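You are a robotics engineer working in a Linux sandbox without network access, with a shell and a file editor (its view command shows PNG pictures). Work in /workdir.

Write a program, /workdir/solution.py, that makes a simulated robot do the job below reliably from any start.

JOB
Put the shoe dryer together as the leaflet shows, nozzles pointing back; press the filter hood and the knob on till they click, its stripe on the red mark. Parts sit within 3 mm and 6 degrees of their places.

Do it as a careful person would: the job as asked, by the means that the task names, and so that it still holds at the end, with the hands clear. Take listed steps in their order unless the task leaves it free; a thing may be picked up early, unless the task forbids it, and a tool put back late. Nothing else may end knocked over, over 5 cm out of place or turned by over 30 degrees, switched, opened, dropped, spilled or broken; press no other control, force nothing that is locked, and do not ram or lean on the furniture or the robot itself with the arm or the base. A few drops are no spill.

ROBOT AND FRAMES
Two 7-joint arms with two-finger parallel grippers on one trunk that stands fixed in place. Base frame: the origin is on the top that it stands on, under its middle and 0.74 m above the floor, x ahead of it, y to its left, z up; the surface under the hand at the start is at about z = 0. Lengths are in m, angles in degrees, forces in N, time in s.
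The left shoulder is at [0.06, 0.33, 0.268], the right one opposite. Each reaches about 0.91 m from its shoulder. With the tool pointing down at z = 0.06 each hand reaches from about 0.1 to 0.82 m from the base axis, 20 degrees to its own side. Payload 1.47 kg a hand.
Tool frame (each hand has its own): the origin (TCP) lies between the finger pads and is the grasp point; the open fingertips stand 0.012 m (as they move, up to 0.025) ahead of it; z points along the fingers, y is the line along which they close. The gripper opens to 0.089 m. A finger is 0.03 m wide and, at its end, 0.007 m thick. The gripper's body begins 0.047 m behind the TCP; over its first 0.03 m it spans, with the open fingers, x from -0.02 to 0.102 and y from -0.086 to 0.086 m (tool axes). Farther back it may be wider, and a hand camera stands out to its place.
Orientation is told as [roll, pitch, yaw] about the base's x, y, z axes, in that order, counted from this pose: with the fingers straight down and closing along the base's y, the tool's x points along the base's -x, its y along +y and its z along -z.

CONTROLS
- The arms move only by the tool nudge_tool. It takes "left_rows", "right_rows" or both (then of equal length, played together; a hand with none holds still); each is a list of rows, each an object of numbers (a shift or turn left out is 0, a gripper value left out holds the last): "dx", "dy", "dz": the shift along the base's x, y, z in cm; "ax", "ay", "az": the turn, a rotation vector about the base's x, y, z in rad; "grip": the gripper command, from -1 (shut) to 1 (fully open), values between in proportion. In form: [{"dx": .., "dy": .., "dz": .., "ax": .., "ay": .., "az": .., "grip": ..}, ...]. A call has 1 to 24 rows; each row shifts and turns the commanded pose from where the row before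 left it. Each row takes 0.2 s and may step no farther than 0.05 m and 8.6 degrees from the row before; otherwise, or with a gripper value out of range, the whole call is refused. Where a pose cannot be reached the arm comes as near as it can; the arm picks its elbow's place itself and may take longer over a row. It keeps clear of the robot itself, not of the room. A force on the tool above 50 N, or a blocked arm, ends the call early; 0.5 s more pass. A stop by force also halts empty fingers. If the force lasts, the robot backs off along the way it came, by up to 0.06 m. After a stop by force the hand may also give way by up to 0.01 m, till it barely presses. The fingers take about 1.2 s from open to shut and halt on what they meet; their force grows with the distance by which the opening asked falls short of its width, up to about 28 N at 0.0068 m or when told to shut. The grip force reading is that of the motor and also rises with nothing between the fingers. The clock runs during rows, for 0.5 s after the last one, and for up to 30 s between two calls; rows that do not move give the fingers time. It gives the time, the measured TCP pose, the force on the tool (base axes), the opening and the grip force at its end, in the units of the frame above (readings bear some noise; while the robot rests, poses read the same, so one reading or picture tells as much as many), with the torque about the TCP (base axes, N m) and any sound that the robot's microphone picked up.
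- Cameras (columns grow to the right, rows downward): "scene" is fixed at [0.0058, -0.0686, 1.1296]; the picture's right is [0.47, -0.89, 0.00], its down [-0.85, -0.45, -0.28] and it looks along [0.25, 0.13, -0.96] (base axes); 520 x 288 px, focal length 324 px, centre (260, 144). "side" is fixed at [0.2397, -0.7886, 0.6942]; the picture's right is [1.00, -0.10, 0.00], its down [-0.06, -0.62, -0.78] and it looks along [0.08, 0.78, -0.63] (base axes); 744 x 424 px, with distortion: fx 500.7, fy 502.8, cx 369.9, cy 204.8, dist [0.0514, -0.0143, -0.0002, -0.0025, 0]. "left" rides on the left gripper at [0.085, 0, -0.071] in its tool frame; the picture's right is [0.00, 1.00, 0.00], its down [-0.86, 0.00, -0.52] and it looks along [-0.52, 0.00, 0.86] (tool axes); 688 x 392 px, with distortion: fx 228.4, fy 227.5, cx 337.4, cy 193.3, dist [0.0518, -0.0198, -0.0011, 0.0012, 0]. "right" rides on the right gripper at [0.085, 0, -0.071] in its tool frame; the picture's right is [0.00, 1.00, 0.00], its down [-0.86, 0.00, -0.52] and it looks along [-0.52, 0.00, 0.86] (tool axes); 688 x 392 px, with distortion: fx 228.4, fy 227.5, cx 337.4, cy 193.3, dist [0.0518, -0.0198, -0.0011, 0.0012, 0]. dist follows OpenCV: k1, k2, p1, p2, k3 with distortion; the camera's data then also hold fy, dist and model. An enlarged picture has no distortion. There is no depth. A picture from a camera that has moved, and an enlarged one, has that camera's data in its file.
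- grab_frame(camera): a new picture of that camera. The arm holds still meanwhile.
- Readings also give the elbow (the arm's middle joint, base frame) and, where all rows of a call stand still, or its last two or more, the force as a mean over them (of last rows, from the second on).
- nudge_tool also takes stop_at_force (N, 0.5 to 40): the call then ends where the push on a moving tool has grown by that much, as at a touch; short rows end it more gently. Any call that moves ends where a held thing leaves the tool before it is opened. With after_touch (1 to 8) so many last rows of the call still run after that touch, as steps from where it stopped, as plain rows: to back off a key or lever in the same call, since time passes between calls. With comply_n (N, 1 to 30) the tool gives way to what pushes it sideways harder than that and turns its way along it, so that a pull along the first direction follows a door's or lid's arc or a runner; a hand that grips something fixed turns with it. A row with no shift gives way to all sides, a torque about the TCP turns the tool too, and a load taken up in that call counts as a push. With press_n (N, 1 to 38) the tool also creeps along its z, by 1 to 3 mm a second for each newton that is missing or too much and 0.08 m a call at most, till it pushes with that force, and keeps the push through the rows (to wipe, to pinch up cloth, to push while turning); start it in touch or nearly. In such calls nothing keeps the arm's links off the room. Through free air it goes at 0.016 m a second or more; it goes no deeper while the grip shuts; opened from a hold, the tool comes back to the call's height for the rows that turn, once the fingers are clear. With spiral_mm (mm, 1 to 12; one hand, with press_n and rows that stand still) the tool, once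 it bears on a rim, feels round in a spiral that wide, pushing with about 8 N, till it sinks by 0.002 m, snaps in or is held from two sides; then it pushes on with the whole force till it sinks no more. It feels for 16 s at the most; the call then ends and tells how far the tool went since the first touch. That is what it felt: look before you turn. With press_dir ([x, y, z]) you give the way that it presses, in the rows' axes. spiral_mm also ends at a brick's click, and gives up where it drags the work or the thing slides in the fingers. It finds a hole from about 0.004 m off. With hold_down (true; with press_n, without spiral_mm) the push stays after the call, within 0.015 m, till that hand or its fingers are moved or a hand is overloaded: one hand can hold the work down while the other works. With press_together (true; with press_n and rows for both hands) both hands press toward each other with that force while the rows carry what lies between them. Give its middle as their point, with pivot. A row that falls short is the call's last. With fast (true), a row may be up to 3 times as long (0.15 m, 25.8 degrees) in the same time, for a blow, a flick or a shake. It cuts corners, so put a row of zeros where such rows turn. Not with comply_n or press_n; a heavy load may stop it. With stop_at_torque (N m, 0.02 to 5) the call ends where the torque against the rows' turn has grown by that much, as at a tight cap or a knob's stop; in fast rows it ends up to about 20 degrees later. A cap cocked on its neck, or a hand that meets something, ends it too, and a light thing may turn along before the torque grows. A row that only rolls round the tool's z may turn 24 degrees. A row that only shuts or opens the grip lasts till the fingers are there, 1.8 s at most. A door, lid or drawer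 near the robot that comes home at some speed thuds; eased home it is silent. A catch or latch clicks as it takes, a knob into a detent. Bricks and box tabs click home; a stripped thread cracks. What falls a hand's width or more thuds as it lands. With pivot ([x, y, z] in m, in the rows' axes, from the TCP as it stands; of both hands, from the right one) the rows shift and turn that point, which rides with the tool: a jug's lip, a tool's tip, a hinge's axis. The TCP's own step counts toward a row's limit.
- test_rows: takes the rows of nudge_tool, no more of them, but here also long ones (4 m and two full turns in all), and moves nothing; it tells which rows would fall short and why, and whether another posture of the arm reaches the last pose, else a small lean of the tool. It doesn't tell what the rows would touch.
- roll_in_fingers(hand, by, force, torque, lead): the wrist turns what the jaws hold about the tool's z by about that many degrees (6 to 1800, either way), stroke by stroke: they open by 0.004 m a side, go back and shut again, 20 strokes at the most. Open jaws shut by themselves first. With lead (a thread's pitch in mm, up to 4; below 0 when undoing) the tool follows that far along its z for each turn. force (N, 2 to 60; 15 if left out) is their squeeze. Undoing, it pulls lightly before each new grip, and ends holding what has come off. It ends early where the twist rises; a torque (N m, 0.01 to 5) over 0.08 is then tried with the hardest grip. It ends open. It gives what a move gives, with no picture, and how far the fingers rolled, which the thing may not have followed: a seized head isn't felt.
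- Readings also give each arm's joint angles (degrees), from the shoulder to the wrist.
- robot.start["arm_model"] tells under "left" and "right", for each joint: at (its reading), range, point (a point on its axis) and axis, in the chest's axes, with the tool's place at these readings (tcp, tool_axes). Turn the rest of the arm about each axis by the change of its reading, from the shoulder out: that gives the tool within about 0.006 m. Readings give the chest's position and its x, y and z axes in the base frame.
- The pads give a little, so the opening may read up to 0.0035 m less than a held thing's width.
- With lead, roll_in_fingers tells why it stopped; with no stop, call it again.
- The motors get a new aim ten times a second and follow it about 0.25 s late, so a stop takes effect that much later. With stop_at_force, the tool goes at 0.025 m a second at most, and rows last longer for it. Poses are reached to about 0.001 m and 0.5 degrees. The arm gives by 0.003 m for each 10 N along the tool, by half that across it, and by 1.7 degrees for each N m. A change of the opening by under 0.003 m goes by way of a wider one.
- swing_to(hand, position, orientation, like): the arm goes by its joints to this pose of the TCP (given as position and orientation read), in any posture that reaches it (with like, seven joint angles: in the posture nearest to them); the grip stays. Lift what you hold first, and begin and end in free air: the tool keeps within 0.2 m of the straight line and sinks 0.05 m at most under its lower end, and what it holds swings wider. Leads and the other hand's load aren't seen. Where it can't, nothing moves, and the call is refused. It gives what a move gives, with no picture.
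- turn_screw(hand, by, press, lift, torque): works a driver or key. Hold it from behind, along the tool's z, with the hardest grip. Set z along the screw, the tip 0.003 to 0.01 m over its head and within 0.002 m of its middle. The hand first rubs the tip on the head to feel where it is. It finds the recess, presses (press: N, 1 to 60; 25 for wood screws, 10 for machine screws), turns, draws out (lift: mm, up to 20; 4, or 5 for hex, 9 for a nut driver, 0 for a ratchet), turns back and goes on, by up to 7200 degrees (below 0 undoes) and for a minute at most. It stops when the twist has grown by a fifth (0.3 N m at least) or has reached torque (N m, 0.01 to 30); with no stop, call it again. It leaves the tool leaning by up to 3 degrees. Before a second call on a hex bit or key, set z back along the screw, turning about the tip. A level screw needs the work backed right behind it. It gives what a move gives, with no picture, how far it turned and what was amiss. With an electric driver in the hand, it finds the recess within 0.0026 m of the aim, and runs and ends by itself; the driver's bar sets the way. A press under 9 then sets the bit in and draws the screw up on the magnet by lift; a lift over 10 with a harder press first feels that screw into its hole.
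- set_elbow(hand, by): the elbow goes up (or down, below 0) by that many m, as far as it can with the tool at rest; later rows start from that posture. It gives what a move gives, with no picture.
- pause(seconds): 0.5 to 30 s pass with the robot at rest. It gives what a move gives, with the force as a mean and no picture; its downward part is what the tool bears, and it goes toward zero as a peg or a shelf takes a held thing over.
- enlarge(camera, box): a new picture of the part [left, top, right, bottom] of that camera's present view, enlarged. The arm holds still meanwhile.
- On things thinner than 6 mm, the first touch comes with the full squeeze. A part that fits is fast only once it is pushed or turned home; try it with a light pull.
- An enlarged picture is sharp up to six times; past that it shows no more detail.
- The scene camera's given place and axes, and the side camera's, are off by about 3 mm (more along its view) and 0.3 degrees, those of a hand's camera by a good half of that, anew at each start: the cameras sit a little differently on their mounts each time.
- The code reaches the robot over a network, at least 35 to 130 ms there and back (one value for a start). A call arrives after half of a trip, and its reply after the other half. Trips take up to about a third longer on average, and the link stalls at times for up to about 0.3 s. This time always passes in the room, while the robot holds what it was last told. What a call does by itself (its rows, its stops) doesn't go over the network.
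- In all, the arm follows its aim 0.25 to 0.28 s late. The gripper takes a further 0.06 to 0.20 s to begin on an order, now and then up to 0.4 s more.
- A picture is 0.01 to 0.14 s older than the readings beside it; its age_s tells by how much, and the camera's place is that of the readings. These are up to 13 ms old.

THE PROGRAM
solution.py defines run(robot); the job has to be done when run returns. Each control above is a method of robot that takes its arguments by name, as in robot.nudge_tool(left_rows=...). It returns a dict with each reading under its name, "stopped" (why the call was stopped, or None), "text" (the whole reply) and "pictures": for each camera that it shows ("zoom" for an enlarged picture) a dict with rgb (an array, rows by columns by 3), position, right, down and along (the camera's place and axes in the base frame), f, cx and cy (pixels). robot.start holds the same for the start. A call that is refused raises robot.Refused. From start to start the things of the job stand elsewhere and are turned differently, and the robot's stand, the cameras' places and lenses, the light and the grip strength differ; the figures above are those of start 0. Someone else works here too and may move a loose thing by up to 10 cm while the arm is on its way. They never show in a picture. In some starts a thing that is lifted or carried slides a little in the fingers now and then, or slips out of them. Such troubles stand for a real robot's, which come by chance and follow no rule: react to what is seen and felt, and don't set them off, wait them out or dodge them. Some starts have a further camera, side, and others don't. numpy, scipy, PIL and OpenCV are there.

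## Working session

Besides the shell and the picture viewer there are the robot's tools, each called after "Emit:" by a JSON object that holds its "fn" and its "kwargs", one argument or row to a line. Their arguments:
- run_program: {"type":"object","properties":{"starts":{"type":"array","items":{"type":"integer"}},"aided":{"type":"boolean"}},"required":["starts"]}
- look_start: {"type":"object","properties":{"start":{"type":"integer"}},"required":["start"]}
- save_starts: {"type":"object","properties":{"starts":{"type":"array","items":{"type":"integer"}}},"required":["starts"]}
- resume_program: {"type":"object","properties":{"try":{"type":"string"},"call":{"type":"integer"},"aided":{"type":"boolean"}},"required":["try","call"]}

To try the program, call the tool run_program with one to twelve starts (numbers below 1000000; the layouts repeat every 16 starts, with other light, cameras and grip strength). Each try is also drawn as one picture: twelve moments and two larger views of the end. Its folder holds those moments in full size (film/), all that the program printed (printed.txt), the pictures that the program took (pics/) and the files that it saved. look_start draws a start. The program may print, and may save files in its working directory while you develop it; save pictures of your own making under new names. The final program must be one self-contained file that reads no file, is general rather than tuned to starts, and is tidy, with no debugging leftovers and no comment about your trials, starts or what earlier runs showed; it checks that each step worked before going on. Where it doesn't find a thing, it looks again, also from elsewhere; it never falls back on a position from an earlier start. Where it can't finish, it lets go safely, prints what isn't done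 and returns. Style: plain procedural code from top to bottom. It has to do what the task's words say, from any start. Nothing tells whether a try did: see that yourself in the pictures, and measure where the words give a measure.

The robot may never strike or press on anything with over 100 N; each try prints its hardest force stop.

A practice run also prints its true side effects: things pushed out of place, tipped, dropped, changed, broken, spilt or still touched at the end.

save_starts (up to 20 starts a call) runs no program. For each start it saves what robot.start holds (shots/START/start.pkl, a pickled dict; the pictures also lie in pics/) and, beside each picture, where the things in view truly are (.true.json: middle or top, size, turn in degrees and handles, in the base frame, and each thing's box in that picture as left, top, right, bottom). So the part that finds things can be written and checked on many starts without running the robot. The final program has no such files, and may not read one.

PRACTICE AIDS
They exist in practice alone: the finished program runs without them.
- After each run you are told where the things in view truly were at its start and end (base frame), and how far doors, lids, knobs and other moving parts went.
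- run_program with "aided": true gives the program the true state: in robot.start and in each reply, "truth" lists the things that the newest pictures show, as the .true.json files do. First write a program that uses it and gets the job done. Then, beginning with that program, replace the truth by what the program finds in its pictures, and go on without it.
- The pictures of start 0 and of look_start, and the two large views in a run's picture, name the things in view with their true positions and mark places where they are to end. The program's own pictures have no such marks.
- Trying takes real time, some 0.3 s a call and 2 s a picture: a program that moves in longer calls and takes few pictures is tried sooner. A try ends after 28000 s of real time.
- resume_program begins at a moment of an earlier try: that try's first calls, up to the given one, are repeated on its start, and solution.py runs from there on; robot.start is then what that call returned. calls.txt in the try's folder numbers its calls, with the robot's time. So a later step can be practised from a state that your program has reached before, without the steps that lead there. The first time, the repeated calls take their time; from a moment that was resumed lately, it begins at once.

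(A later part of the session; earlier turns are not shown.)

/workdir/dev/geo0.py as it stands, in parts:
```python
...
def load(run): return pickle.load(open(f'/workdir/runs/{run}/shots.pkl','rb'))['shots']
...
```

```bash
cd /workdir; cat dev/geo0.py dev/geo.py dev/g_base4.py dev/g_parts.py dev/g_noz.py dev/mont.py dev/ex4.py
```

```text
import pickle,cv2,numpy as np
from scipy.spatial.transform import Rotation as Rot
np.set_printoptions(precision=4,suppress=True,linewidth=200)
def load(run): return pickle.load(open(f'/workdir/runs/{run}/shots.pkl','rb'))['shots']
def proj(pic,P):
    v=P-pic['position']; z=v@pic['along']
    return np.stack([pic['cx']-0.5+pic['f']*(v@pic['right'])/z,pic['cy']-0.5+pic['f']*(v@pic['down'])/z],-1)
def W(pose,P):
    x,y,a=pose; c,s=np.cos(np.radians(a)),np.sin(np.radians(a))
    return np.stack([x+c*P[...,0]-s*P[...,1],y+s*P[...,0]+c*P[...,1],P[...,2]],-1)
def ortho(pic,pose,z,xr,yr,res):
    xs=np.arange(xr[0],xr[1],res); ys=np.arange(yr[1],yr[0],-res)
    X,Y=np.meshgrid(xs,ys); uv=proj(pic,W(pose,np.stack([X,Y,X*0+z],-1))).astype(np.float32)
    return cv2.remap(pic['rgb'],uv[...,0],uv[...,1],cv2.INTER_LINEAR)
def grid(im,xr,yr,res,step):
    im=im.copy()
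    for x in np.arange(np.ceil(xr[0]/step)*step,xr[1],step):
        u=int(round((x-xr[0])/res)); im[::4,min(u,im.shape[1]-1)]=(255,255,0); cv2.putText(im,'%d'%round(x*1000),(u+2,12),0,0.4,(255,255,0))
    for y in np.arange(np.ceil(yr[0]/step)*step,yr[1],step):
        v=int(round((yr[1]-y)/res)); im[min(v,im.shape[0]-1),::4]=(255,255,0); cv2.putText(im,'%d'%round(y*1000),(2,v-2),0,0.4,(255,255,0))
    return im
def sweep(shots,pose,zs,xr,yr,res):
    out=[]
    for z in zs:
        G=[]
        for s in shots:
            g=cv2.GaussianBlur(ortho(s['pic'],pose,z,xr,yr,res).astype(np.float32).mean(2),(0,0),3)
            g=g-cv2.GaussianBlur(g,(0,0),12); G.append((g/np.linalg.norm(g)).ravel())
        G=np.array(G); out.append((G@G.T).mean())
    return np.array(out)
gam=lambda im,g=0.6:(255*(im/255.)**g).astype(np.uint8)
if __name__=='__main__':
    a=load('005_start2'); d=load('006_start2')
    B=(0.35,-0.005,-90)
    zs=np.arange(0.045,0.085,0.001)
    for nm,idx,xr,yr in (('dial',[0,7,14,21,28],(0.07,0.12),(-0.07,-0.02)),('tray',[2,9,16,23,30,37,44],(-0.135,-0.045),(-0.07,-0.015)),('well',[1,8,15,22,29,36,43],(-0.01,0.035),(-0.065,-0.02))):
        sc=sweep([d[i] for i in idx],B,zs,xr,yr,0.0002); print(nm,zs[sc.argmax()],sc.round(2))
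    xr,yr=(-0.16,0.16),(-0.09,0.09)
    ims=[grid(gam(ortho(a[i]['pic'],B,z,xr,yr,0.00025)),xr,yr,0.00025,0.01) for i,z in ((4,0.056),(16,0.076))]
    cv2.imwrite('../pics/m.png',np.vstack(ims)[...,::-1])
from geo0 import *
from scipy.optimize import least_squares
KIND={'light':(.3,.4,.3),'dark':(-.3,-.4,-.3),'red':(1,-1,0),'teal':(-1,.5,.5),'purple':(0.2,-1,0.8),'yellow':(.5,.5,-1),'pale':(0,0,1),'any':(0,0,0)}
def ring(w,l,r,z,x=0,y=0,n=5):
    a=np.radians(np.concatenate([q*90+np.linspace(0,90,n) for q in range(4)]))
    sx=np.repeat([1,-1,-1,1],n); sy=np.repeat([1,1,-1,-1],n)
    return np.c_[x+sx*(w/2-r)+r*np.cos(a),y+sy*(l/2-r)+r*np.sin(a),np.full(4*n,z)]
def disc(r,z,x=0,y=0,n=32):
    a=np.arange(n)*2*np.pi/n
    return np.c_[x+r*np.cos(a),y+r*np.sin(a),np.full(n,z)]
def bar(w,l,z,x=0,y=0,turn=0,out=0):
    p=np.array([[w/2,l/2],[-w/2,l/2],[-w/2,-l/2],[w/2,-l/2]])+[0,out]
    c,s=np.cos(np.radians(turn)),np.sin(np.radians(turn))
    return np.c_[x+c*p[:,0]-s*p[:,1],y+s*p[:,0]+c*p[:,1],np.full(4,z)]
def unit(v): return v/np.maximum(np.linalg.norm(v,axis=-1,keepdims=True),1e-12)
def mark(V,kind):
    A,B=V,np.roll(V,-1,0); up=np.tile([0,0,1.],(len(A),1))
    return np.c_[A,B,up,-up,np.tile(KIND[kind],(len(A),1))]
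def loft(rings,kind):
    V=np.array(rings); N=np.roll(V,-1,1)
    F=unit(np.cross(N[1:]-V[:-1],V[1:]-N[:-1]))
    cap=lambda r: np.tile(unit(np.cross(r-r.mean(0),np.roll(r,-1,0)-r.mean(0)).sum(0)),(1,len(r),1))
    G=np.concatenate([-cap(V[0]),F,cap(V[-1])])
    E=np.concatenate([np.concatenate([V,N,G[1:],G[:-1]],2).reshape(-1,12),np.concatenate([V[:-1],V[1:],np.roll(F,1,1),F],2).reshape(-1,12)])
    E=np.concatenate([E,E[:,[3,4,5,0,1,2,9,10,11,6,7,8]]])
    return np.c_[E,np.tile(KIND[kind],(len(E),1))]
def fixed(pic,pose,m):
    p,R=pose; D=Rot.from_rotvec(R@m[3:6]*1e-3).as_matrix()
    q=dict(pic); q['position']=pic['position']+R@m[:3]*1e-3
    for k in ('right','down','along'): q[k]=D@pic[k]
    if len(m)>6: q['f']=pic['f']*(1+m[6]*1e-3)
    return q
def toW(pose,P):
    if len(pose)==3: return W((pose[0]*1e-3,pose[1]*1e-3,pose[2]),P*1e-3)
    R=Rot.from_euler('xyz',[pose[4],pose[5],pose[2]],degrees=True).as_matrix()
    return (P@R.T+[pose[0],pose[1],pose[3]])*1e-3
def measure(pic,E,pose,reach,gap=1.5,minresp=4,solid=None):
    L=np.linalg.norm(E[:,3:6]-E[:,:3],axis=1); n=np.where(L>0.3,np.maximum(1,np.round(L/gap)),0).astype(int)
    e=np.repeat(np.arange(len(E)),n); t=np.concatenate([(np.arange(k)+.5)/k for k in n if k])
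    Pl=E[e,:3]*(1-t[:,None])+E[e,3:6]*t[:,None]; P=toW(pose,Pl); o=toW(pose,np.zeros(3))
    v=pic['position']-P
    ok=(((toW(pose,E[e,6:9])-o)*v).sum(1)>0)&(((toW(pose,E[e,9:12])-o)*v).sum(1)<0)&(-v@pic['along']>0.02)
    uv=proj(pic,P); T=unit(proj(pic,toW(pose,Pl+0.1*unit(E[e,3:6]-E[e,:3])))-uv); N=np.c_[-T[:,1],T[:,0]]
    h,w=pic['rgb'].shape[:2]
    ok&=(uv[:,0]>reach+3)&(uv[:,0]<w-reach-4)&(uv[:,1]>reach+3)&(uv[:,1]<h-reach-4)
    if solid is not None and ok.any():
        m=np.zeros((h,w),np.uint8); U=proj(pic,toW(pose,np.array(solid)))
        for i in range(len(U)-1): cv2.fillConvexPoly(m,cv2.convexHull(np.round(U[i:i+2].reshape(-1,2)*8).astype(np.int32)),1,shift=3)
        q=np.clip(np.round(uv+2.5*N).astype(int),0,[w-1,h-1]); sil=np.abs(E[e,6:9]+E[e,9:12]).sum(1)>1e-6
        ok&=~(sil&(m[q[:,1],q[:,0]]>0))
    e,t,uv,N=e[ok],t[ok],uv[ok],N[ok]
    if not len(e): return e,t,uv,N
    s=np.arange(-reach-2,reach+3.)
    Q=(uv[:,None]+s[None,:,None]*N[:,None]).astype(np.float32)
    if 'blur' not in pic: pic['blur']=cv2.GaussianBlur(pic['rgb'].astype(np.float32),(0,0),0.9)
    C=cv2.remap(pic['blur'],Q[...,0],Q[...,1],cv2.INTER_LINEAR); D=(C[:,:-2]-C[:,2:])/2
    Wt=E[e,12:15]; G=np.where(np.abs(Wt).sum(1)[:,None]>0,(D*Wt[:,None]).sum(2),np.linalg.norm(D,axis=2)*0.6)
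    mid=G[:,1:-1]; pk=(mid>=G[:,:-2])&(mid>G[:,2:])
    sc=np.where(pk,mid,0)*np.exp(-0.5*(s[2:-2]/(reach*0.7))**2); k=sc.argmax(1); i=np.arange(len(k))
    a,b,c=G[i,k],G[i,k+1],G[i,k+2]; d=s[k+2]+0.5*(a-c)/np.minimum(a-2*b+c,-1e-6)
    ok=(b>minresp)&pk[i,k]
    return e[ok],t[ok],(uv+d[:,None]*N)[ok],N[ok]
def fit(model,par,free,shots,reaches,gap=1.5,minresp=4,solid=None,verbose=True):
    """par: dict of scalars or arrays; shots carry 'm' (mount key) and 'p' (pose key)"""
    par={k:np.array(v,float) for k,v in par.items()}
    for s in shots: s['pic']['blur']=cv2.GaussianBlur(s['pic']['rgb'].astype(np.float32),(0,0),0.9)
    for reach in reaches:
        fr=free
        if isinstance(reach,tuple): reach,fr=reach
        E=model(par); so=solid(par) if solid else None
        M=[measure(fixed(s['pic'],s['pose'],par[s['m']]),E,par[s['p']],reach,gap,minresp,so) for s in shots]
        x0=np.concatenate([par[k].ravel() for k in fr])
        def unpack(x):
            q=dict(par); i=0
            for k in fr: q[k]=x[i:i+par[k].size].reshape(par[k].shape); i+=par[k].size
            return q
        def res(x,split=False):
            q=unpack(x); E=model(q); r=[]
            for s,(e,t,uv,N) in zip(shots,M):
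                P=toW(q[s['p']],E[e,:3]*(1-t[:,None])+E[e,3:6]*t[:,None])
                r.append(((proj(fixed(s['pic'],s['pose'],q[s['m']]),P)-uv)*N).sum(1))
            return r if split else np.concatenate(r+[(x-x0)*0.3])
        o=least_squares(res,x0,loss='cauchy',f_scale=max(0.5,reach/5),diff_step=None,max_nfev=12)
        par=unpack(o.x); r=res(o.x,True)
        if verbose: print(reach,sum(map(len,r)),'med',np.median(np.abs(np.concatenate(r))).round(3))
    print('per shot',np.array([np.median(np.abs(x)) if len(x) else -1 for x in r]).round(2))
    print({k:np.round(par[k],2).tolist() for k in free})
    return par
def draw(model,par,s,solid=None,scale=1):
    pic=fixed(s['pic'],s['pose'],par[s['m']]); E=model(par); pose=par[s['p']]
    im=cv2.resize(gam(pic['rgb']),None,fx=scale,fy=scale); o=toW(pose,np.zeros(3))
    A,B=toW(pose,E[:,:3]),toW(pose,E[:,3:6]); v=pic['position']-(A+B)/2
    ok=(((toW(pose,E[:,6:9])-o)*v).sum(1)>0)&(((toW(pose,E[:,9:12])-o)*v).sum(1)<0)&(-v@pic['along']>0.02)
    for a,b in zip(proj(pic,A[ok]),proj(pic,B[ok])):
        cv2.line(im,tuple((((a+.5)*scale-.5)*16).astype(int).tolist()),tuple((((b+.5)*scale-.5)*16).astype(int).tolist()),(255,0,255),1,cv2.LINE_AA,4)
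    return im
from geo import *
from mont import mont
def model(p):
    E=[]
    tw,tl,tr=p['tick']; zd=p['zd']
    for k in range(1,10): E.append(mark(bar(tw,tl,zd,95,-42,-30*k,tr),'light'))
    E.append(mark(bar(p['red'][0],p['red'][1],zd,95,-42,0,p['red'][2]),'red'))
    x,y,r,z=p['well']; E.append(loft([disc(r,56,x,y),disc(r,z,x,y)],'light'))
    x,y,w,l,r,z=p['tray']; E.append(loft([ring(w,l,r,56,x,y),ring(w,l,r,z,x,y)],'light'))
    if 'sock' in p:
        x0,y,sp,w,l,r,z,wi,li,ri,zi=p['sock']
        for k in range(4):
            e=mark(ring(w,l,r,z,x0+(k-1.5)*sp,y),'light'); n=unit(np.cross(e[:,3:6]-e[:,:3],[0,0,1])); e[:,9:12]=-n; E.append(e)
            e=mark(ring(wi,li,ri,zi,x0+(k-1.5)*sp,y),'dark'); E.append(e)
            e=mark(ring(w,l,r,56,x0+(k-1.5)*sp,y),'dark'); e[:,9:12]=-n; E.append(e)
        x,y,w,l,r,z,w0,l0=p['body']; E.append(loft([ring(w0,l0,r,3,x,y),ring(w,l,r,z,x,y)],'dark'))
    return np.concatenate(E)
if __name__=='__main__':
    d=[s for s in load('007_start4') if s['tag'] in('base','shaft','tray','sock')]
    for s in d: s['m']='m4'; s['p']='p4'
    a=load('005_start2')[:28]
    for s in a: s['m']='ml'; s['p']='p2'
    b=[s for s in load('006_start2') if s['tag'] in('well','tray','sock')]
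    for s in b: s['m']='mr'; s['p']='p2'
    q=pickle.load(open('base_par.pkl','rb')); par=pickle.load(open('base_par2.pkl','rb')); del par['sock']
    par.update(p4=par['pose']+[0,1,0],m4=par['mr'][:6],p2=q['pose']+[0,1,0],ml=q['ml'][:6],mr=q['mr'][:6],zd=56.1)
    par['well'][0]+=1; par['tray'][0]+=1
    G=['tick','red','well','tray']
    for S,F in ((d,['p4','m4']),(a,['p2','ml']),(b,['p2','mr'])):
        p=fit(model,par,F+G,S,[6,4,3],minresp=2,verbose=False)
        for k in F: par[k]=p[k]
    par['sock']=(0.3,40.5,77.1,40.5,54.5,15.5,75.5,36,50,14,75); par['body']=(0,0,306,161,20,54.7,309,163)
    par=fit(model,par,G+['p4','m4','p2','ml','mr','sock','body'],a+b+d,[6,4,3],minresp=1.5)
    pickle.dump(par,open('base_par4.pkl','wb'))
    mont([draw(model,par,s) for s in (d[3],d[8],d[14],d[23],b[2],d[25])],2,'../pics/m.png')
from geo import *
from mont import mont
P=pickle.load(open('base_par4.pkl','rb'))
d4=load('007_start4'); d2=load('006_start2')
def sel(d,tags,m,p):
    out=[s for s in d if s['tag'] in tags]
    for s in out: s['m']=m; s['p']=p
    return out
base=dict(m4=P['m4'],mr=P['mr']); ims=[]
def filt(p):
    w,l,r,h=p['b']; E=[loft([ring(w,l,r,0),ring(w,l,r,h)],'yellow')]
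    sw,sl,sp,z=p['s']
    for k in range(12): E.append(mark(bar(sw,sl,z,(k-5.5)*sp),'pale'))
    return np.concatenate(E)
def hood(p):
    w,l,r,h,c,z=p['b']; E=[loft([ring(w,l,r,0),ring(w,l,r,h),ring(w-2*c,l-2*c,r-c,z)],'any')]
    sw,sl,sp,z=p['s']
    for k in range(9): E.append(mark(bar(sw,sl,z,(k-4)*sp),'dark'))
    return np.concatenate(E)
def knob(p):
    r,h,r2,z=p['b']; sw,sl,so,sz=p['s']
    return np.concatenate([loft([disc(r,0),disc(r,h),disc(r2,z)],'red'),mark(bar(sw,sl,sz,0,0,0,so),'pale')])
def cart(p):
    r,h,r2,z=p['b']
    return np.concatenate([loft([disc(r,0),disc(r,h),disc(r2,h+0.01),disc(r2,z)],'purple')])
def csol(p):
    r,h,r2,z=p['b']; return [disc(r,0),disc(r,h),disc(r2,h+0.01),disc(r2,z)]
def tsol(p):
    w,l,r,h,w2,l2,r2,h2,c,z=p['b']; return [ring(w,l,r,0),ring(w,l,r,h),ring(w2,l2,r2,h+0.01),ring(w2,l2,r2,h2),ring(w2-2*c,l2-2*c,r2-c,z)]
def tube(p):
    w,l,r,z=p['s']
    return np.concatenate([loft(tsol(p),'any'),mark(ring(w,l,r,z),'dark')])
def go(name,model,par,S,F,solid=None,show=(0,1)):
    print(name); par=dict(base,**par)
    par=fit(model,par,F+[k for k in('b','s') if k in par],S,[(20,F),(12,F),12,8,5,3,3],gap=1.0,minresp=2.5,verbose=False,solid=solid)
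    ims.extend(draw(model,par,S[i]) for i in show)
if __name__=='__main__':
    go('filter',filt,dict(p=(172,-16,10),b=(70,40,5,20),s=(3.4,34,5.4,20)),sel(d4,['filter'],'m4','p'),['p'])
    go('hood',hood,dict(p=(222,95,114),q=(112,8,117),b=(83,53,11,23,1.5,25),s=(4,36,7.6,25)),sel(d4,['hood'],'m4','p')+sel(d2,['hood'],'mr','q'),['p','q'])
    go('knob',knob,dict(p=(172,-104,-174),b=(16,16.5,14.5,18),s=(2.6,12,8,18)),sel(d4,['knob'],'m4','p'),['p'])
    go('cart',cart,dict(p=(590,-283,0),b=(12.5,32,10.5,40)),sel(d4,['cart'],'m4','p'),['p'],csol,(11,12))
    go('short',tube,dict(p=(421,-423,175),q=(498,-402,-34),b=(34,48,12,76,28,42,9,87.5,1,88.5),s=(23,37,7,88.6)),sel(d4,['short'],'m4','p')+sel(d2,['short','shorttop'],'mr','q'),['p','q'],tsol,(1,3))
    go('long',tube,dict(q=(406,-302,-160),b=(34,48,12,126,28,42,9,137.5,1,138.5),s=(23,37,7,138.6)),sel(d2,['long','longtop'],'mr','q'),['q'],tsol,(2,3))
    mont(ims,3,'../pics/m.png',(600,340))
from g_parts import *
def section(y,z,a,l,w,r):
    V=ring(w,l,min(r,l/2-.05,w/2-.05),0); c,s=np.cos(np.radians(a)),np.sin(np.radians(a))
    return np.c_[V[:,0],y+c*V[:,1],z-s*V[:,1]]
def nsol(p):
    l,w,r=p['foot']
    return [section(0,0,0,l,w,r)]+[section(*x) for x in p['b']]
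def noz(p):
    E=[loft(nsol(p),'teal')]
    sw,sp,y0,z0,y1,z1,y2,z2=p['s']
    for k in(-1,0,1):
        a,b=k*sp+sw/2,k*sp-sw/2
        E.append(mark(np.array([[a,y0,z0],[a,y1,z1],[a,y2,z2],[b,y2,z2],[b,y1,z1],[b,y0,z0]]),'dark'))
        E[-1][:,6:9]=[0,-.45,.9]; E[-1][:,9:12]=[0,.45,-.9]; E[-1][:,12:]=[0,-.5,-.5]
    return np.concatenate(E)
if __name__=='__main__':
    S=sel(d4,['nozzle'],'m4','p')+sel(d4,['nozzle2'],'m4','q')+sel(d2,['nozzle'],'mr','r')
    C=dict(p=(402,-284,67),q=(270,-405,48),r=(315,-398,131))
    par=dict(base,**{k:(x+21*np.sin(np.radians(a)),y-21*np.cos(np.radians(a)),a) for k,(x,y,a) in C.items()})
    par.update(foot=(49,35,13),b=[(0,26,0,49,35,13),(4,42,22,47,37,13),(17,56,43,41,40,13),(37,67,62,33,43,13),(57,73,75,25,42,11),(64,75.5,78,15,29,6)],s=(1.8,7,3,70.5,29.5,81.8,52,85))
    F=['p','q','r']
    par=fit(noz,par,F+['foot','b','s'],S,[(20,F),14,10,8,5,4,3,3],gap=1.5,minresp=2.5,solid=nsol)
    pickle.dump(par,open('noz_par.pkl','wb'))
    mont([draw(noz,par,S[i]) for i in (13,11,24,9,3,4)],3,'../pics/m.png',(600,340))
import sys,pickle,cv2,numpy as np
def mont(ims,cols,out,size=(688,392)):
    ims=[cv2.resize(np.ascontiguousarray(i),size,interpolation=cv2.INTER_AREA) if i.shape[1::-1]!=size else i for i in ims]
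    while len(ims)%cols: ims.append(np.zeros_like(ims[0]))
    cv2.imwrite(out,np.vstack([np.hstack(ims[i:i+cols]) for i in range(0,len(ims),cols)])[...,::-1])
if __name__=='__main__':
    d=pickle.load(open(sys.argv[1],'rb'))['shots']
    idx=eval(sys.argv[2]); cols=int(sys.argv[3]) if len(sys.argv)>3 else 2
    g=float(sys.argv[4]) if len(sys.argv)>4 else 1
    print(len(d),[(i,d[i]['tag']) for i in idx])
    mont([(255*(d[i]['pic']['rgb']/255.)**g).astype(np.uint8) for i in idx],cols,'/workdir/pics/m.png')
def go():
    for h in ('left','right'): swing(h,[0.28,0.5*SIDE[h],0.42],180)
    for h in ('left','right'):
        s=SIDE[h]
        for cam,yaw,pitch in (((0.36,0.10,0.55),180,28),((0.60,0.25,0.50),180,10),((0.15,0.08,0.50),180+s*60,25),((0.32,0.50,0.55),180,28)):
            R=toolR(yaw,pitch)
            if swing(h,np.array(cam)*[1,s,1]-R@CAM,yaw,pitch): frame(h,'survey')
    frame('scene','scene')
    if len(S.robot.start['left_position']) and abs(S.robot.start['left_position'][1]-0.0944)<0.01:
        swing('left',[0.35,0.12,0.33],270)
        swing('right',view_from([0.35,0.12,0.39],0.4,90,-58.87),90,-58.87)
        for g in (1,0.2,-0.2,-1):
            r=call('nudge_tool',left_rows=[{'grip':g}]); r=call('pause',seconds=0.5); print(g,r['left_opening'],r['left_grip_force'],r['t'])
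            zoom('right',[0.35,0.12,0.39],0.1,'grip'); S.shots[-1].update(other=pose('left'),opening=r['left_opening'])
        frame('left','closed')
        swing('left',[0.35,0.12,0.33],180)
        zoom('right',[0.35,0.12,0.41],0.12,'grip'); S.shots[-1].update(other=pose('left'),opening=r['left_opening'])
        print(r['text'])
```

View /workdir/start0/pics/000_side.png

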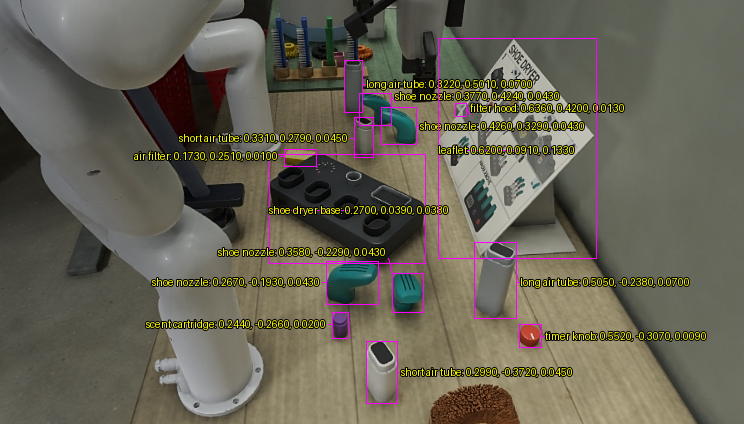

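```bash
cd /workdir; python - <<'E'
import pickle,json,glob
d=pickle.load(open('runs/008_start4/shots.pkl','rb'))
print([(i,s['tag'],s['hand']) for i,s in enumerate(d['shots'])])
print(d['truth'])
print(glob.glob('shots/4/*')+glob.glob('shots/4/pics/*'))
j=json.load(open(glob.glob('shots/4/pics/*scene*.true.json')[0]))
print(json.dumps(j)[:3000])
E
python dev/mont.py runs/008_start4/shots.pkl "range(8)" 2 0.8
```

```text
[(0, 'survey', 'left'), (1, 'survey', 'left'), (2, 'survey', 'left'), (3, 'survey', 'left'), (4, 'survey', 'right'), (5, 'survey', 'right'), (6, 'survey', 'right'), (7, 'survey', 'right'), (8, 'scene', 'scene'), (9, 'grip', 'right'), (10, 'grip', 'right'), (11, 'grip', 'right'), (12, 'grip', 'right'), (13, 'closed', 'left'), (14, 'grip', 'right')]
[{'name': 'shoe dryer base', 'centre': [0.38, -0.01, 0.038], 'size': [0.31, 0.164, 0.076], 'yaw': -86.0, 'tilt': 0, 'foot_top_z': [0.0, 0.076]}, {'name': 'short air tube', 'centre': [0.487, 0.274, 0.045], 'size': [0.034, 0.048, 0.089], 'yaw': -164.0, 'tilt': 0, 'foot_top_z': [0.0, 0.089]}, {'name': 'shoe nozzle', 'centre': [0.394, 0.368, 0.043], 'size': [0.043, 0.091, 0.085], 'yaw': 45.0, 'tilt': 0, 'foot_top_z': [0.0, 0.085]}, {'name': 'long air tube', 'centre': [0.408, 0.229, 0.07], 'size': [0.034, 0.048, 0.139], 'yaw': -27.0, 'tilt': 0, 'foot_top_z': [0.0, 0.139]}, {'name': 'shoe nozzle', 'centre': [0.242, 0.231, 0.043], 'size': [0.043, 0.091, 0.085], 'yaw': -156.0, 'tilt': 0, 'foot_top_z': [0.0, 0.085]}, {'name': 'long air tube', 'centre': [0.193, -0.234, 0.07], 'size': [0.034, 0.048, 0.139], 'yaw': 143.0, 'tilt': 0, 'foot_top_z': [0.0, 0.139]}, {'name': 'shoe nozzle', 'centre': [0.402, -0.284, 0.043], 'size': [0.043, 0.091, 0.085], 'yaw': 67.0, 'tilt': 0, 'foot_top_z': [0.0, 0.085]}, {'name': 'short air tube',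 'centre': [0.421, -0.423, 0.045], 'size': [0.034, 0.048, 0.089], 'yaw': 175.0, 'tilt': 0, 'foot_top_z': [0.0, 0.089]}, {'name': 'shoe nozzle', 'centre': [0.27, -0.405, 0.043], 'size': [0.043, 0.091, 0.085], 'yaw': 48.0, 'tilt': 0, 'foot_top_z': [0.0, 0.085]}, {'name': 'air filter', 'centre': [0.172, -0.016, 0.01], 'size': [0.07, 0.04, 0.02], 'yaw': 10.0, 'tilt': 0, 'foot_top_z': [0.0, 0.02]}, {'name': 'scent cartridge', 'centre': [0.59, -0.283, 0.02], 'size': [0.025, 0.025, 0.04], 'yaw': -117.0, 'tilt': 0, 'foot_top_z': [0.0, 0.04]}, {'name': 'filter hood', 'centre': [0.222, 0.095, 0.013], 'size': [0.083, 0.053, 0.025], 'yaw': 114.0, 'tilt': 0, 'foot_top_z': [0.0, 0.025]}, {'name': 'timer knob', 'centre': [0.172, -0.104, 0.009], 'size': [0.032, 0.032, 0.018], 'yaw': -174.0, 'tilt': 0, 'foot_top_z': [0.0, 0.018]}, {'name': 'leaflet', 'centre': [0.629, 0.016, 0.133], 'size': [0.42, 0.193, 0.265], 'yaw': -90.0, 'tilt': 0, 'foot_top_z': [0.0, 0.265]}]
['shots/4/start.pkl', 'shots/4/pics', 'shots/4/pics/000_scene.png', 'shots/4/pics/000_left.json', 'shots/4/pics/000_left.png', 'shots/4/pics/000_side.true.json', 'shots/4/pics/000_scene.json', 'shots/4/pics/000_scene.true.json', 'shots/4/pics/000_right.true.json', 'shots/4/pics/000_right.png', 'shots/4/pics/000_left.true.json', 'shots/4/pics/000_side.json', 'shots/4/pics/000_right.json', 'shots/4/pics/000_side.png']
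{"time_s": 0.0, "things": [{"name": "shoe dryer base", "centre": [0.38, -0.01, 0.038], "size": [0.31, 0.164, 0.076], "yaw": -86.0, "tilt": 0, "foot_top_z": [0.0, 0.076], "box": [218, 113, 302, 160]}, {"name": "short air tube", "centre": [0.487, 0.274, 0.045], "size": [0.034, 0.048, 0.089], "yaw": -164.0, "tilt": 0, "foot_top_z": [0.0, 0.089], "box": [180, 104, 194, 124]}, {"name": "shoe nozzle", "centre": [0.394, 0.368, 0.043], "size": [0.043, 0.091, 0.085], "yaw": 45.0, "tilt": 0, "foot_top_z": [0.0, 0.085], "box": [146, 126, 176, 142]}, {"name": "long air tube", "centre": [0.408, 0.229, 0.07], "size": [0.034, 0.048, 0.139], "yaw": -27.0, "tilt": 0, "foot_top_z": [0.0, 0.139], "box": [186, 112, 206, 140]}, {"name": "shoe nozzle", "centre": [0.242, 0.231, 0.043], "size": [0.043, 0.091, 0.085], "yaw": -156.0, "tilt": 0, "foot_top_z": [0.0, 0.085], "box": [181, 157, 204, 182]}, {"name": "long air tube", "centre": [0.193, -0.234, 0.07], "size": [0.034, 0.048, 0.139], "yaw": 143.0, "tilt": 0, "foot_top_z": [0.0, 0.139], "box": [315, 161, 339, 188]}, {"name": "shoe nozzle", "centre": [0.402, -0.284, 0.043], "size": [0.043, 0.091, 0.085], "yaw": 67.0, "tilt": 0, "foot_top_z": [0.0, 0.085], "box": [322, 119, 335, 135]}, {"name": "short air tube", "centre": [0.421, -0.423, 0.045], "size": [0.034, 0.048, 0.089], "yaw": 175.0, "tilt": 0, "foot_top_z": [0.0, 0.089], "box": [352, 113, 372, 132]}, {"name": "shoe nozzle", "centre": [0.27, -0.405, 0.043], "size": [0.043, 0.091, 0.085], "yaw": 48.0, "tilt": 0, "foot_top_z": [0.0, 0.085], "box": [360, 147, 377, 164]}, {"name": "air filter", "centre": [0.172, -0.016, 0.01], "size": [0.07, 0.04, 0.02], "yaw": 10.0, "tilt": 0, "foot_top_z": [0.0, 0.02], "box": [255, 178, 270, 200]}, {"name": "scent cartridge", "centre": [0.59, -0.283, 0.02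], "size": [0.025, 0.025, 0.04], "yaw": -117.0, "tilt": 0, "foot_top_z": [0.0, 0.04], "box": [315, 91, 322, 100]}, {"name": "filter hood", "centre": [0.222, 0.095, 0.013], "size": [0.083, 0.053, 0.025], "yaw": 114.0, "tilt": 0, "foot_top_z": [0.0, 0.025], "box": [219, 166, 244, 188]}, {"name": "timer knob", "centre": [0.172, -0.104, 0.009], "size": [0.032, 0.032, 0.018], "yaw": -174.0, "tilt": 0, "foot_top_z": [0.0, 0.018], "box": [282, 183, 292, 193]}, {"name": "leaflet", "centre": [0.629, 0.016, 0.133], "size": [0.42, 0.193, 0.265], "yaw": -90.0, "tilt": 0, "foot_top_z": [0.0, 0.265], "box": [198, 32, 303, 111]}]}
15 [(0, 'survey'), (1, 'survey'), (2, 'survey'), (3, 'survey'), (4, 'survey'), (5, 'survey'), (6, 'survey'), (7, 'survey')]
```

View /workdir/pics/m.png

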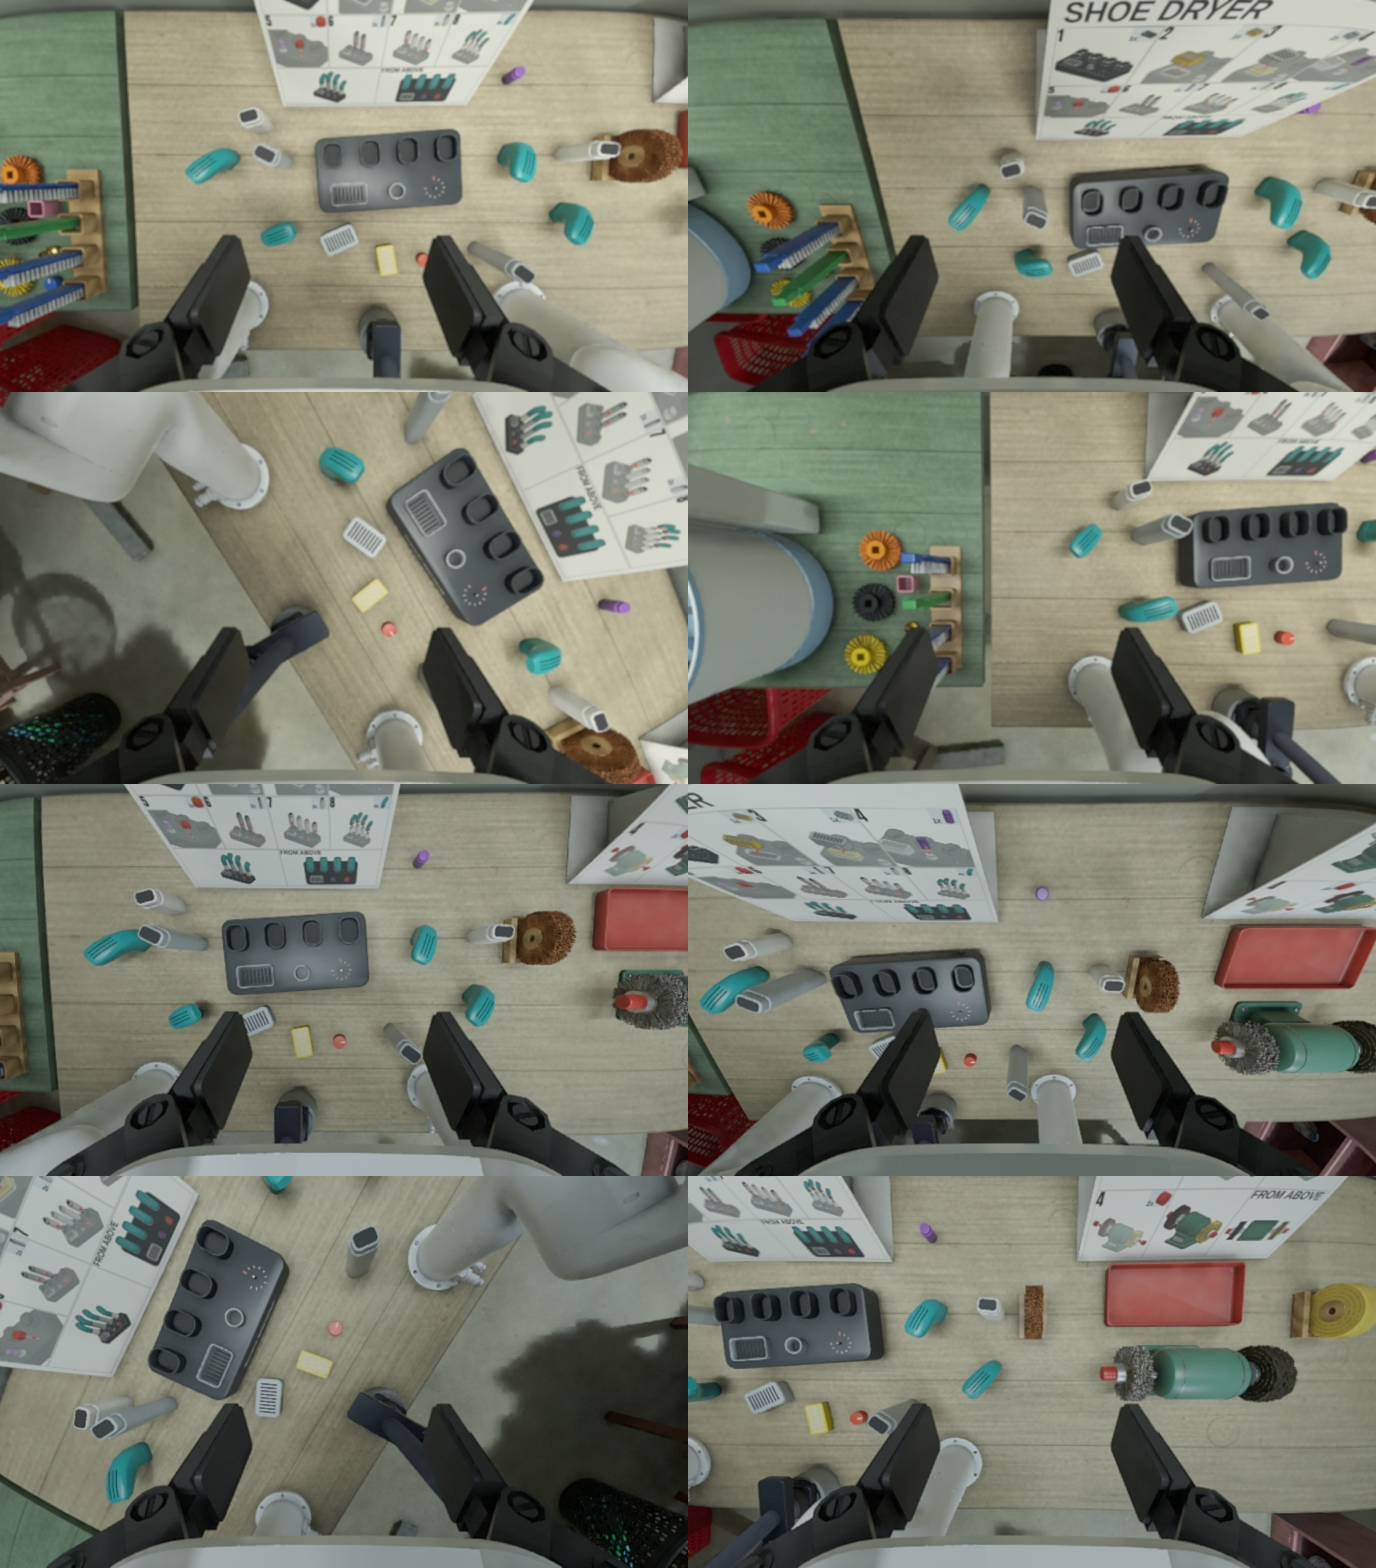

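```bash
cd /workdir; python dev/mont.py runs/008_start4/shots.pkl "[9,11,14,13]" 2 0.7; python - <<'E'
import pickle,numpy as np,sys
np.set_printoptions(precision=4,suppress=True,linewidth=200)
from scipy.spatial.transform import Rotation as Rot
for k in (0,1,5,9,12):
    s=pickle.load(open(f'shots/{k}/start.pkl','rb'))
    m=s['arm_model']['left']
    if k==0: print(s.keys(), m.keys() if isinstance(m,dict) else m[0], s['pictures']['left'].keys())
    J=m['joints'] if 'joints' in m else m
    print(k,J[0]['point'],J[1]['point'],[j['range'] for j in J],s['chest position'])
    for h in('left','right'):
        p=s['pictures'][h]; R=Rot.from_euler('xyz',s[h+'_orientation'],degrees=True).as_matrix()@np.diag([-1,1,-1])
        print('  ',R.T@(np.array(p['position'])-s[h+'_position']),R.T@p['along'],p['f'],p['cx'],p['cy'],p['rgb'].shape,p.get('dist'))
E
```

```text
15 [(9, 'grip'), (11, 'grip'), (14, 'grip'), (13, 'closed')]
dict_keys(['stopped', 'text', 't', 'left_position', 'left_orientation', 'left_contact_force', 'left_torque', 'left_opening', 'left_grip_force', 'left_joint angles', 'left_elbow', 'right_position', 'right_orientation', 'right_contact_force', 'right_torque', 'right_opening', 'right_grip_force', 'right_joint angles', 'right_elbow', 'chest position', 'chest axes', 'pictures', 'arm_model']) dict_keys(['at', 'range', 'point', 'axis', 'slides', 'tcp', 'tool_axes']) dict_keys(['position', 'right', 'down', 'along', 'f', 'cx', 'cy', 'fy', 'dist', 'model', 'age_s', 'rgb'])Traceback (most recent call last):
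  File "<stdin>", line 9, in <module>
KeyError: 0
```

View /workdir/pics/m.png

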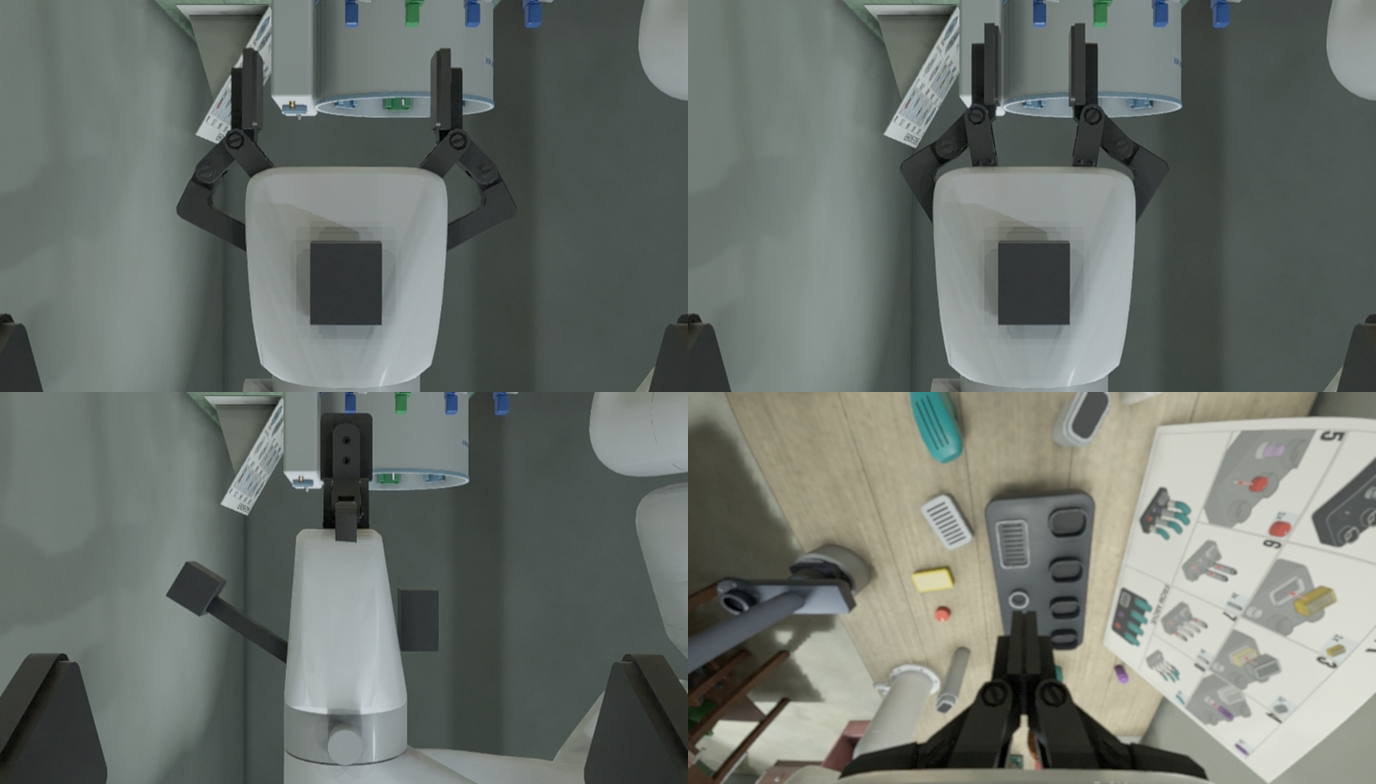

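```bash
cd /workdir; python - <<'E'
import pickle,numpy as np,sys
np.set_printoptions(precision=4,suppress=True,linewidth=200)
from scipy.spatial.transform import Rotation as Rot
for k in (0,1,5,9,12):
    s=pickle.load(open(f'shots/{k}/start.pkl','rb'))
    m=s['arm_model']['left']
    print(k,m['point'][:2],m['range'] if k==0 else '',s['chest position'])
    for h in('left','right'):
        p=s['pictures'][h]; R=Rot.from_euler('xyz',s[h+'_orientation'],degrees=True).as_matrix()@np.diag([-1,1,-1])
        print('  ',R.T@(np.array(p['position'])-s[h+'_position']),R.T@p['along'],p['f'],p['cx'],p['cy'],p['rgb'].shape,p.get('dist'),s[h+'_position'],s[h+'_joint angles'])
E
sed -n 1,6p runs/008_start4/calls.txt; tail -5 runs/008_start4/printed.txt
```

```text
0 [[0.06, 0.33, 0.0], [0.06, 0.33, 0.0]] [[-175.0, 175.0], [-116.0, 118.0], [-175.0, 175.0], [-3.0, 181.0], [-175.0, 175.0], [-95.0, 178.0], [-175.0, 175.0]] [0.0, -0.0, 0.268]
   [ 0.0845  0.0004 -0.071 ] [-0.5168  0.0013  0.8562] 228.4 337.4 193.3 (392, 688, 3) [ 0.0518 -0.0198 -0.0011  0.0012  0.    ] [0.3259, 0.2173, 0.3711] [67.9, -42.9, -27.4, 124.1, -18.3, 95.2, -134.6]
   [ 0.0846 -0.0001 -0.0709] [-0.5175  0.0011  0.8557] 228.4 337.4 193.3 (392, 688, 3) [ 0.0518 -0.0198 -0.0011  0.0012  0.    ] [0.3818, -0.0869, 0.3626] [46.9, -14.4, -8.4, 109.7, -2.1, 84.5, -141.0]
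1 [[0.06, 0.33, 0.0], [0.06, 0.33, 0.0]]  [-0.0001, 0.0002, 0.2681]
   [ 0.085   0.0004 -0.0706] [-0.5161 -0.0014  0.8565] 228.4 337.4 193.3 (392, 688, 3) [ 0.0518 -0.0198 -0.0011  0.0012  0.    ] [0.3766, 0.5306, 0.3377] [-38.9, -20.3, 5.3, 119.1, 1.9, 81.1, 145.8]
   [ 0.0848  0.0007 -0.071 ] [-0.5163 -0.0008  0.8564] 228.4 337.4 193.3 (392, 688, 3) [ 0.0518 -0.0198 -0.0011  0.0012  0.    ] [0.4553, 0.0835, 0.3036] [42.9, 19.2, 4.3, 79.9, -1.4, 81.0, -132.8]
5 [[0.06, 0.33, 0.0], [0.06, 0.33, 0.0]]  [0.0001, -0.0002, 0.2678]
   [ 0.0851 -0.0001 -0.0705] [-0.5181 -0.0022  0.8554] 228.4 337.4 193.3 (392, 688, 3) [ 0.0518 -0.0198 -0.0011  0.0012  0.    ] [0.3903, 0.0335, 0.3004] [31.6, -7.0, 9.7, 112.6, 1.2, 74.2, -139.1]
   [ 0.0847  0.0003 -0.0705] [-0.5173 -0.0023  0.8558] 228.4 337.4 193.3 (392, 688, 3) [ 0.0518 -0.0198 -0.0011  0.0012  0.    ] [0.4062, -0.2867, 0.3143] [82.9, -50.7, -49.9, 124.2, -36.4, 93.2, -136.4]
9 [[0.06, 0.33, 0.0], [0.06, 0.33, 0.0]]  [-0.0, -0.0001, 0.2682]
   [ 0.0849  0.0001 -0.0709] [-0.5163  0.0007  0.8564] 228.4 337.4 193.3 (392, 688, 3) [ 0.0518 -0.0198 -0.0011  0.0012  0.    ] [0.3946, 0.2918, 0.2704] [56.4, -37.5, -39.5, 134.8, -23.4, 77.0, -151.2]
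   [ 0.0847 -0.0006 -0.0709] [-0.5161  0.0007  0.8565] 228.4 337.4 193.3 (392, 688, 3) [ 0.0518 -0.0198 -0.0011  0.0012  0.    ] [0.384, -0.0761, 0.3069] [42.6, -13.1, -4.0, 117.7, -0.9, 75.4, -141.1]
12 [[0.06, 0.33, 0.0], [0.06, 0.33, 0.0]]  [-0.0001, 0.0002, 0.268]
   [ 0.085   0.0002 -0.0708] [-0.5168  0.0006  0.8561] 228.4 337.4 193.3 (392, 688, 3) [ 0.0518 -0.0198 -0.0011  0.0012  0.    ] [0.3197, 0.2263, 0.3713] [67.0, -44.9, -26.9, 125.1, -18.7, 96.1, -134.8]
   [ 0.0847  0.0001 -0.0708] [-0.5171  0.0007  0.8559] 228.4 337.4 193.3 (392, 688, 3) [ 0.0518 -0.0198 -0.0011  0.0012  0.    ] [0.5044, -0.1099, 0.2645] [5.2, 4.1, 21.9, 106.4, -1.6, 69.8, -152.4]
1 2.9 s swing_to
2 4.1 s pause
3 7.0 s swing_to
4 8.2 s pause
5 10.6 s swing_to
6 11.7 s pause
right_joint angles: [45.5, -50.1, -35.2, 137.1, 31.2, 69.8, 99.7]
right_elbow: [-0.0536, -0.4928, 0.4886]
chest position: [0.0001, 0.0001, 0.2681]
chest axes: [[1.0, 0.0, 0.0], [0.0, 1.0, 0.0], [0.0, 0.0, 1.0]]
head pan, tilt: [-1.9, 60.5]
```

```bash
cd /workdir; python - <<'E'
import pickle,numpy as np,sys
np.set_printoptions(precision=2,suppress=True,linewidth=200)
from scipy.spatial.transform import Rotation as Rot
for k in (1,2,3,5,9):
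    s=pickle.load(open(f'shots/{k}/start.pkl','rb')); print(s['left_orientation'],s['right_orientation'],end=' ')
print()
d=pickle.load(open('runs/007_start4/shots.pkl','rb'))['shots']
last=None
for s in d[:70]:
    p,R=s['pose']; c=s['pic']
    if last is not None and np.allclose(p,last): continue
    last=p
    print(s['hand'],(R.T@(np.array(c['position'])-p))*1e3,R.T@c['along']*1e3,R.T@c['right']*1e3,Rot.from_matrix(R@np.diag([-1,1,-1])).as_euler('xyz',degrees=True),c['f'],c['cx'],c['cy'],s.get('box'))
E
```

```text
[0.0, 0.0, 0.0] [0.0, 0.0, 0.0] [0.0, 0.0, 0.0] [0.0, 0.0, 0.0] [0.0, 0.0, 0.0] [0.0, 0.0, 0.0] [0.0, 0.0, 0.0] [0.0, 0.0, 0.0] [0.0, 0.0, 0.0] [0.0, 0.0, 0.0] 
right [ 84.59   0.1  -70.84] [-516.68   -1.46  856.25] [   0.22 1000.      1.89] [ 0.1  9.8 -0.1] 486.9 346.5 181.0 [176, 108, 497, 291]
right [ 84.68   0.2  -70.63] [-517.33   -1.2   855.82] [   0.13 1000.      1.48] [  0.  -24.8   0. ] 545.9 341.0 188.7 [196, 114, 482, 277]
right [ 85.2   0.4 -71. ] [-518.81    0.89  854.9 ] [   0.21 1000.01   -0.9 ] [  0.    0.  -89.8] 441.9 326.2 198.3 [170, 90, 525, 292]
right [ 85.06   0.22 -70.66] [-517.56    1.11  855.63] [   0.14 1000.     -1.17] [  0.1  24.9 -90. ] 497.7 326.8 199.9 [189, 101, 503, 280]
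right [ 85.32  -0.15 -71.05] [-516.4     0.79  856.4 ] [  -0.4  1000.     -1.19] [ -0.2   0.1 180. ] 431.4 344.5 215.7 [156, 78, 519, 285]
right [ 85.45  -0.22 -70.84] [-515.89    1.1   856.69] [  -0.14 1000.     -1.37] [ -0.1  19.8 180. ] 630.3 348.3 215.5 [212, 115, 460, 256]
right [ 85.05  -0.25 -70.8 ] [-516.59   -1.1   856.2 ] [  -0.56 1000.      1.  ] [ 0.   0.2 89.9] 441.9 367.4 198.3 [147, 90, 503, 292]
right [ 84.88  -0.65 -70.82] [-515.53    0.7   856.91] [   0.51 1000.01   -0.44] [ -0.1 -24.9  90.2] 536.1 361.1 201.7 [184, 107, 476, 273]
right [ 85.12   0.03 -70.85] [-516.79    0.8   856.1 ] [  -0.8  1000.01   -1.26] [  0.1   0.1 179.8] 1342.8 268.0 137.0 [293, 170, 408, 236]
right [ 85.17  -0.25 -70.78] [-517.45   -0.1   855.69] [  -0.83 1000.02   -0.44] [  -0.4  -24.6 -179.6] 1361.2 278.8 157.2 [291, 167, 406, 232]
right [ 84.98  -0.61 -70.85] [-515.8    -0.37  856.71] [  -0.81 1000.01   -0.05] [  0.1  -0.3 129.8] 1363.3 234.3 210.8 [299, 158, 413, 223]
right [ 85.43   0.25 -70.7 ] [-517.32    1.66  855.7 ] [  -0.11 1000.04   -2.05] [  -0.1    0.  -130. ] 1361.2 358.4 103.4 [278, 176, 392, 241]
right [ 85.3    0.65 -70.9 ] [-517.8    0.4  855.5] [  -0.25 1000.     -0.7 ] [  0.    0.  -89.9] 1340.8 425.2 149.0 [266, 168, 381, 234]
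right [ 84.91   0.46 -70.88] [-518.16   -0.29  855.36] [  0.36 999.98   0.59] [  0.1  10.2 -40.1] 1363.3 455.9 210.8 [261, 158, 376, 223]
right [ 85.1   -0.25 -70.9 ] [-515.6    -0.81  856.81] [  -0.6  1000.01    0.51] [-0.2  0.  90. ] 1342.8 250.6 272.4 [295, 147, 412, 213]
right [ 85.38  -0.18 -70.85] [-516.51    1.71  856.21] [   0.09 1000.     -1.75] [  0.1  -0.1 180. ] 1123.5 36.4 296.2 [332, 133, 470, 212]
right [ 84.95   0.24 -70.81] [-517.21    1.59  855.87] [  0.21 999.97  -1.82] [  -0.1  -20.1 -140.1] 1361.2 63.8 163.1 [328, 166, 442, 231]
```

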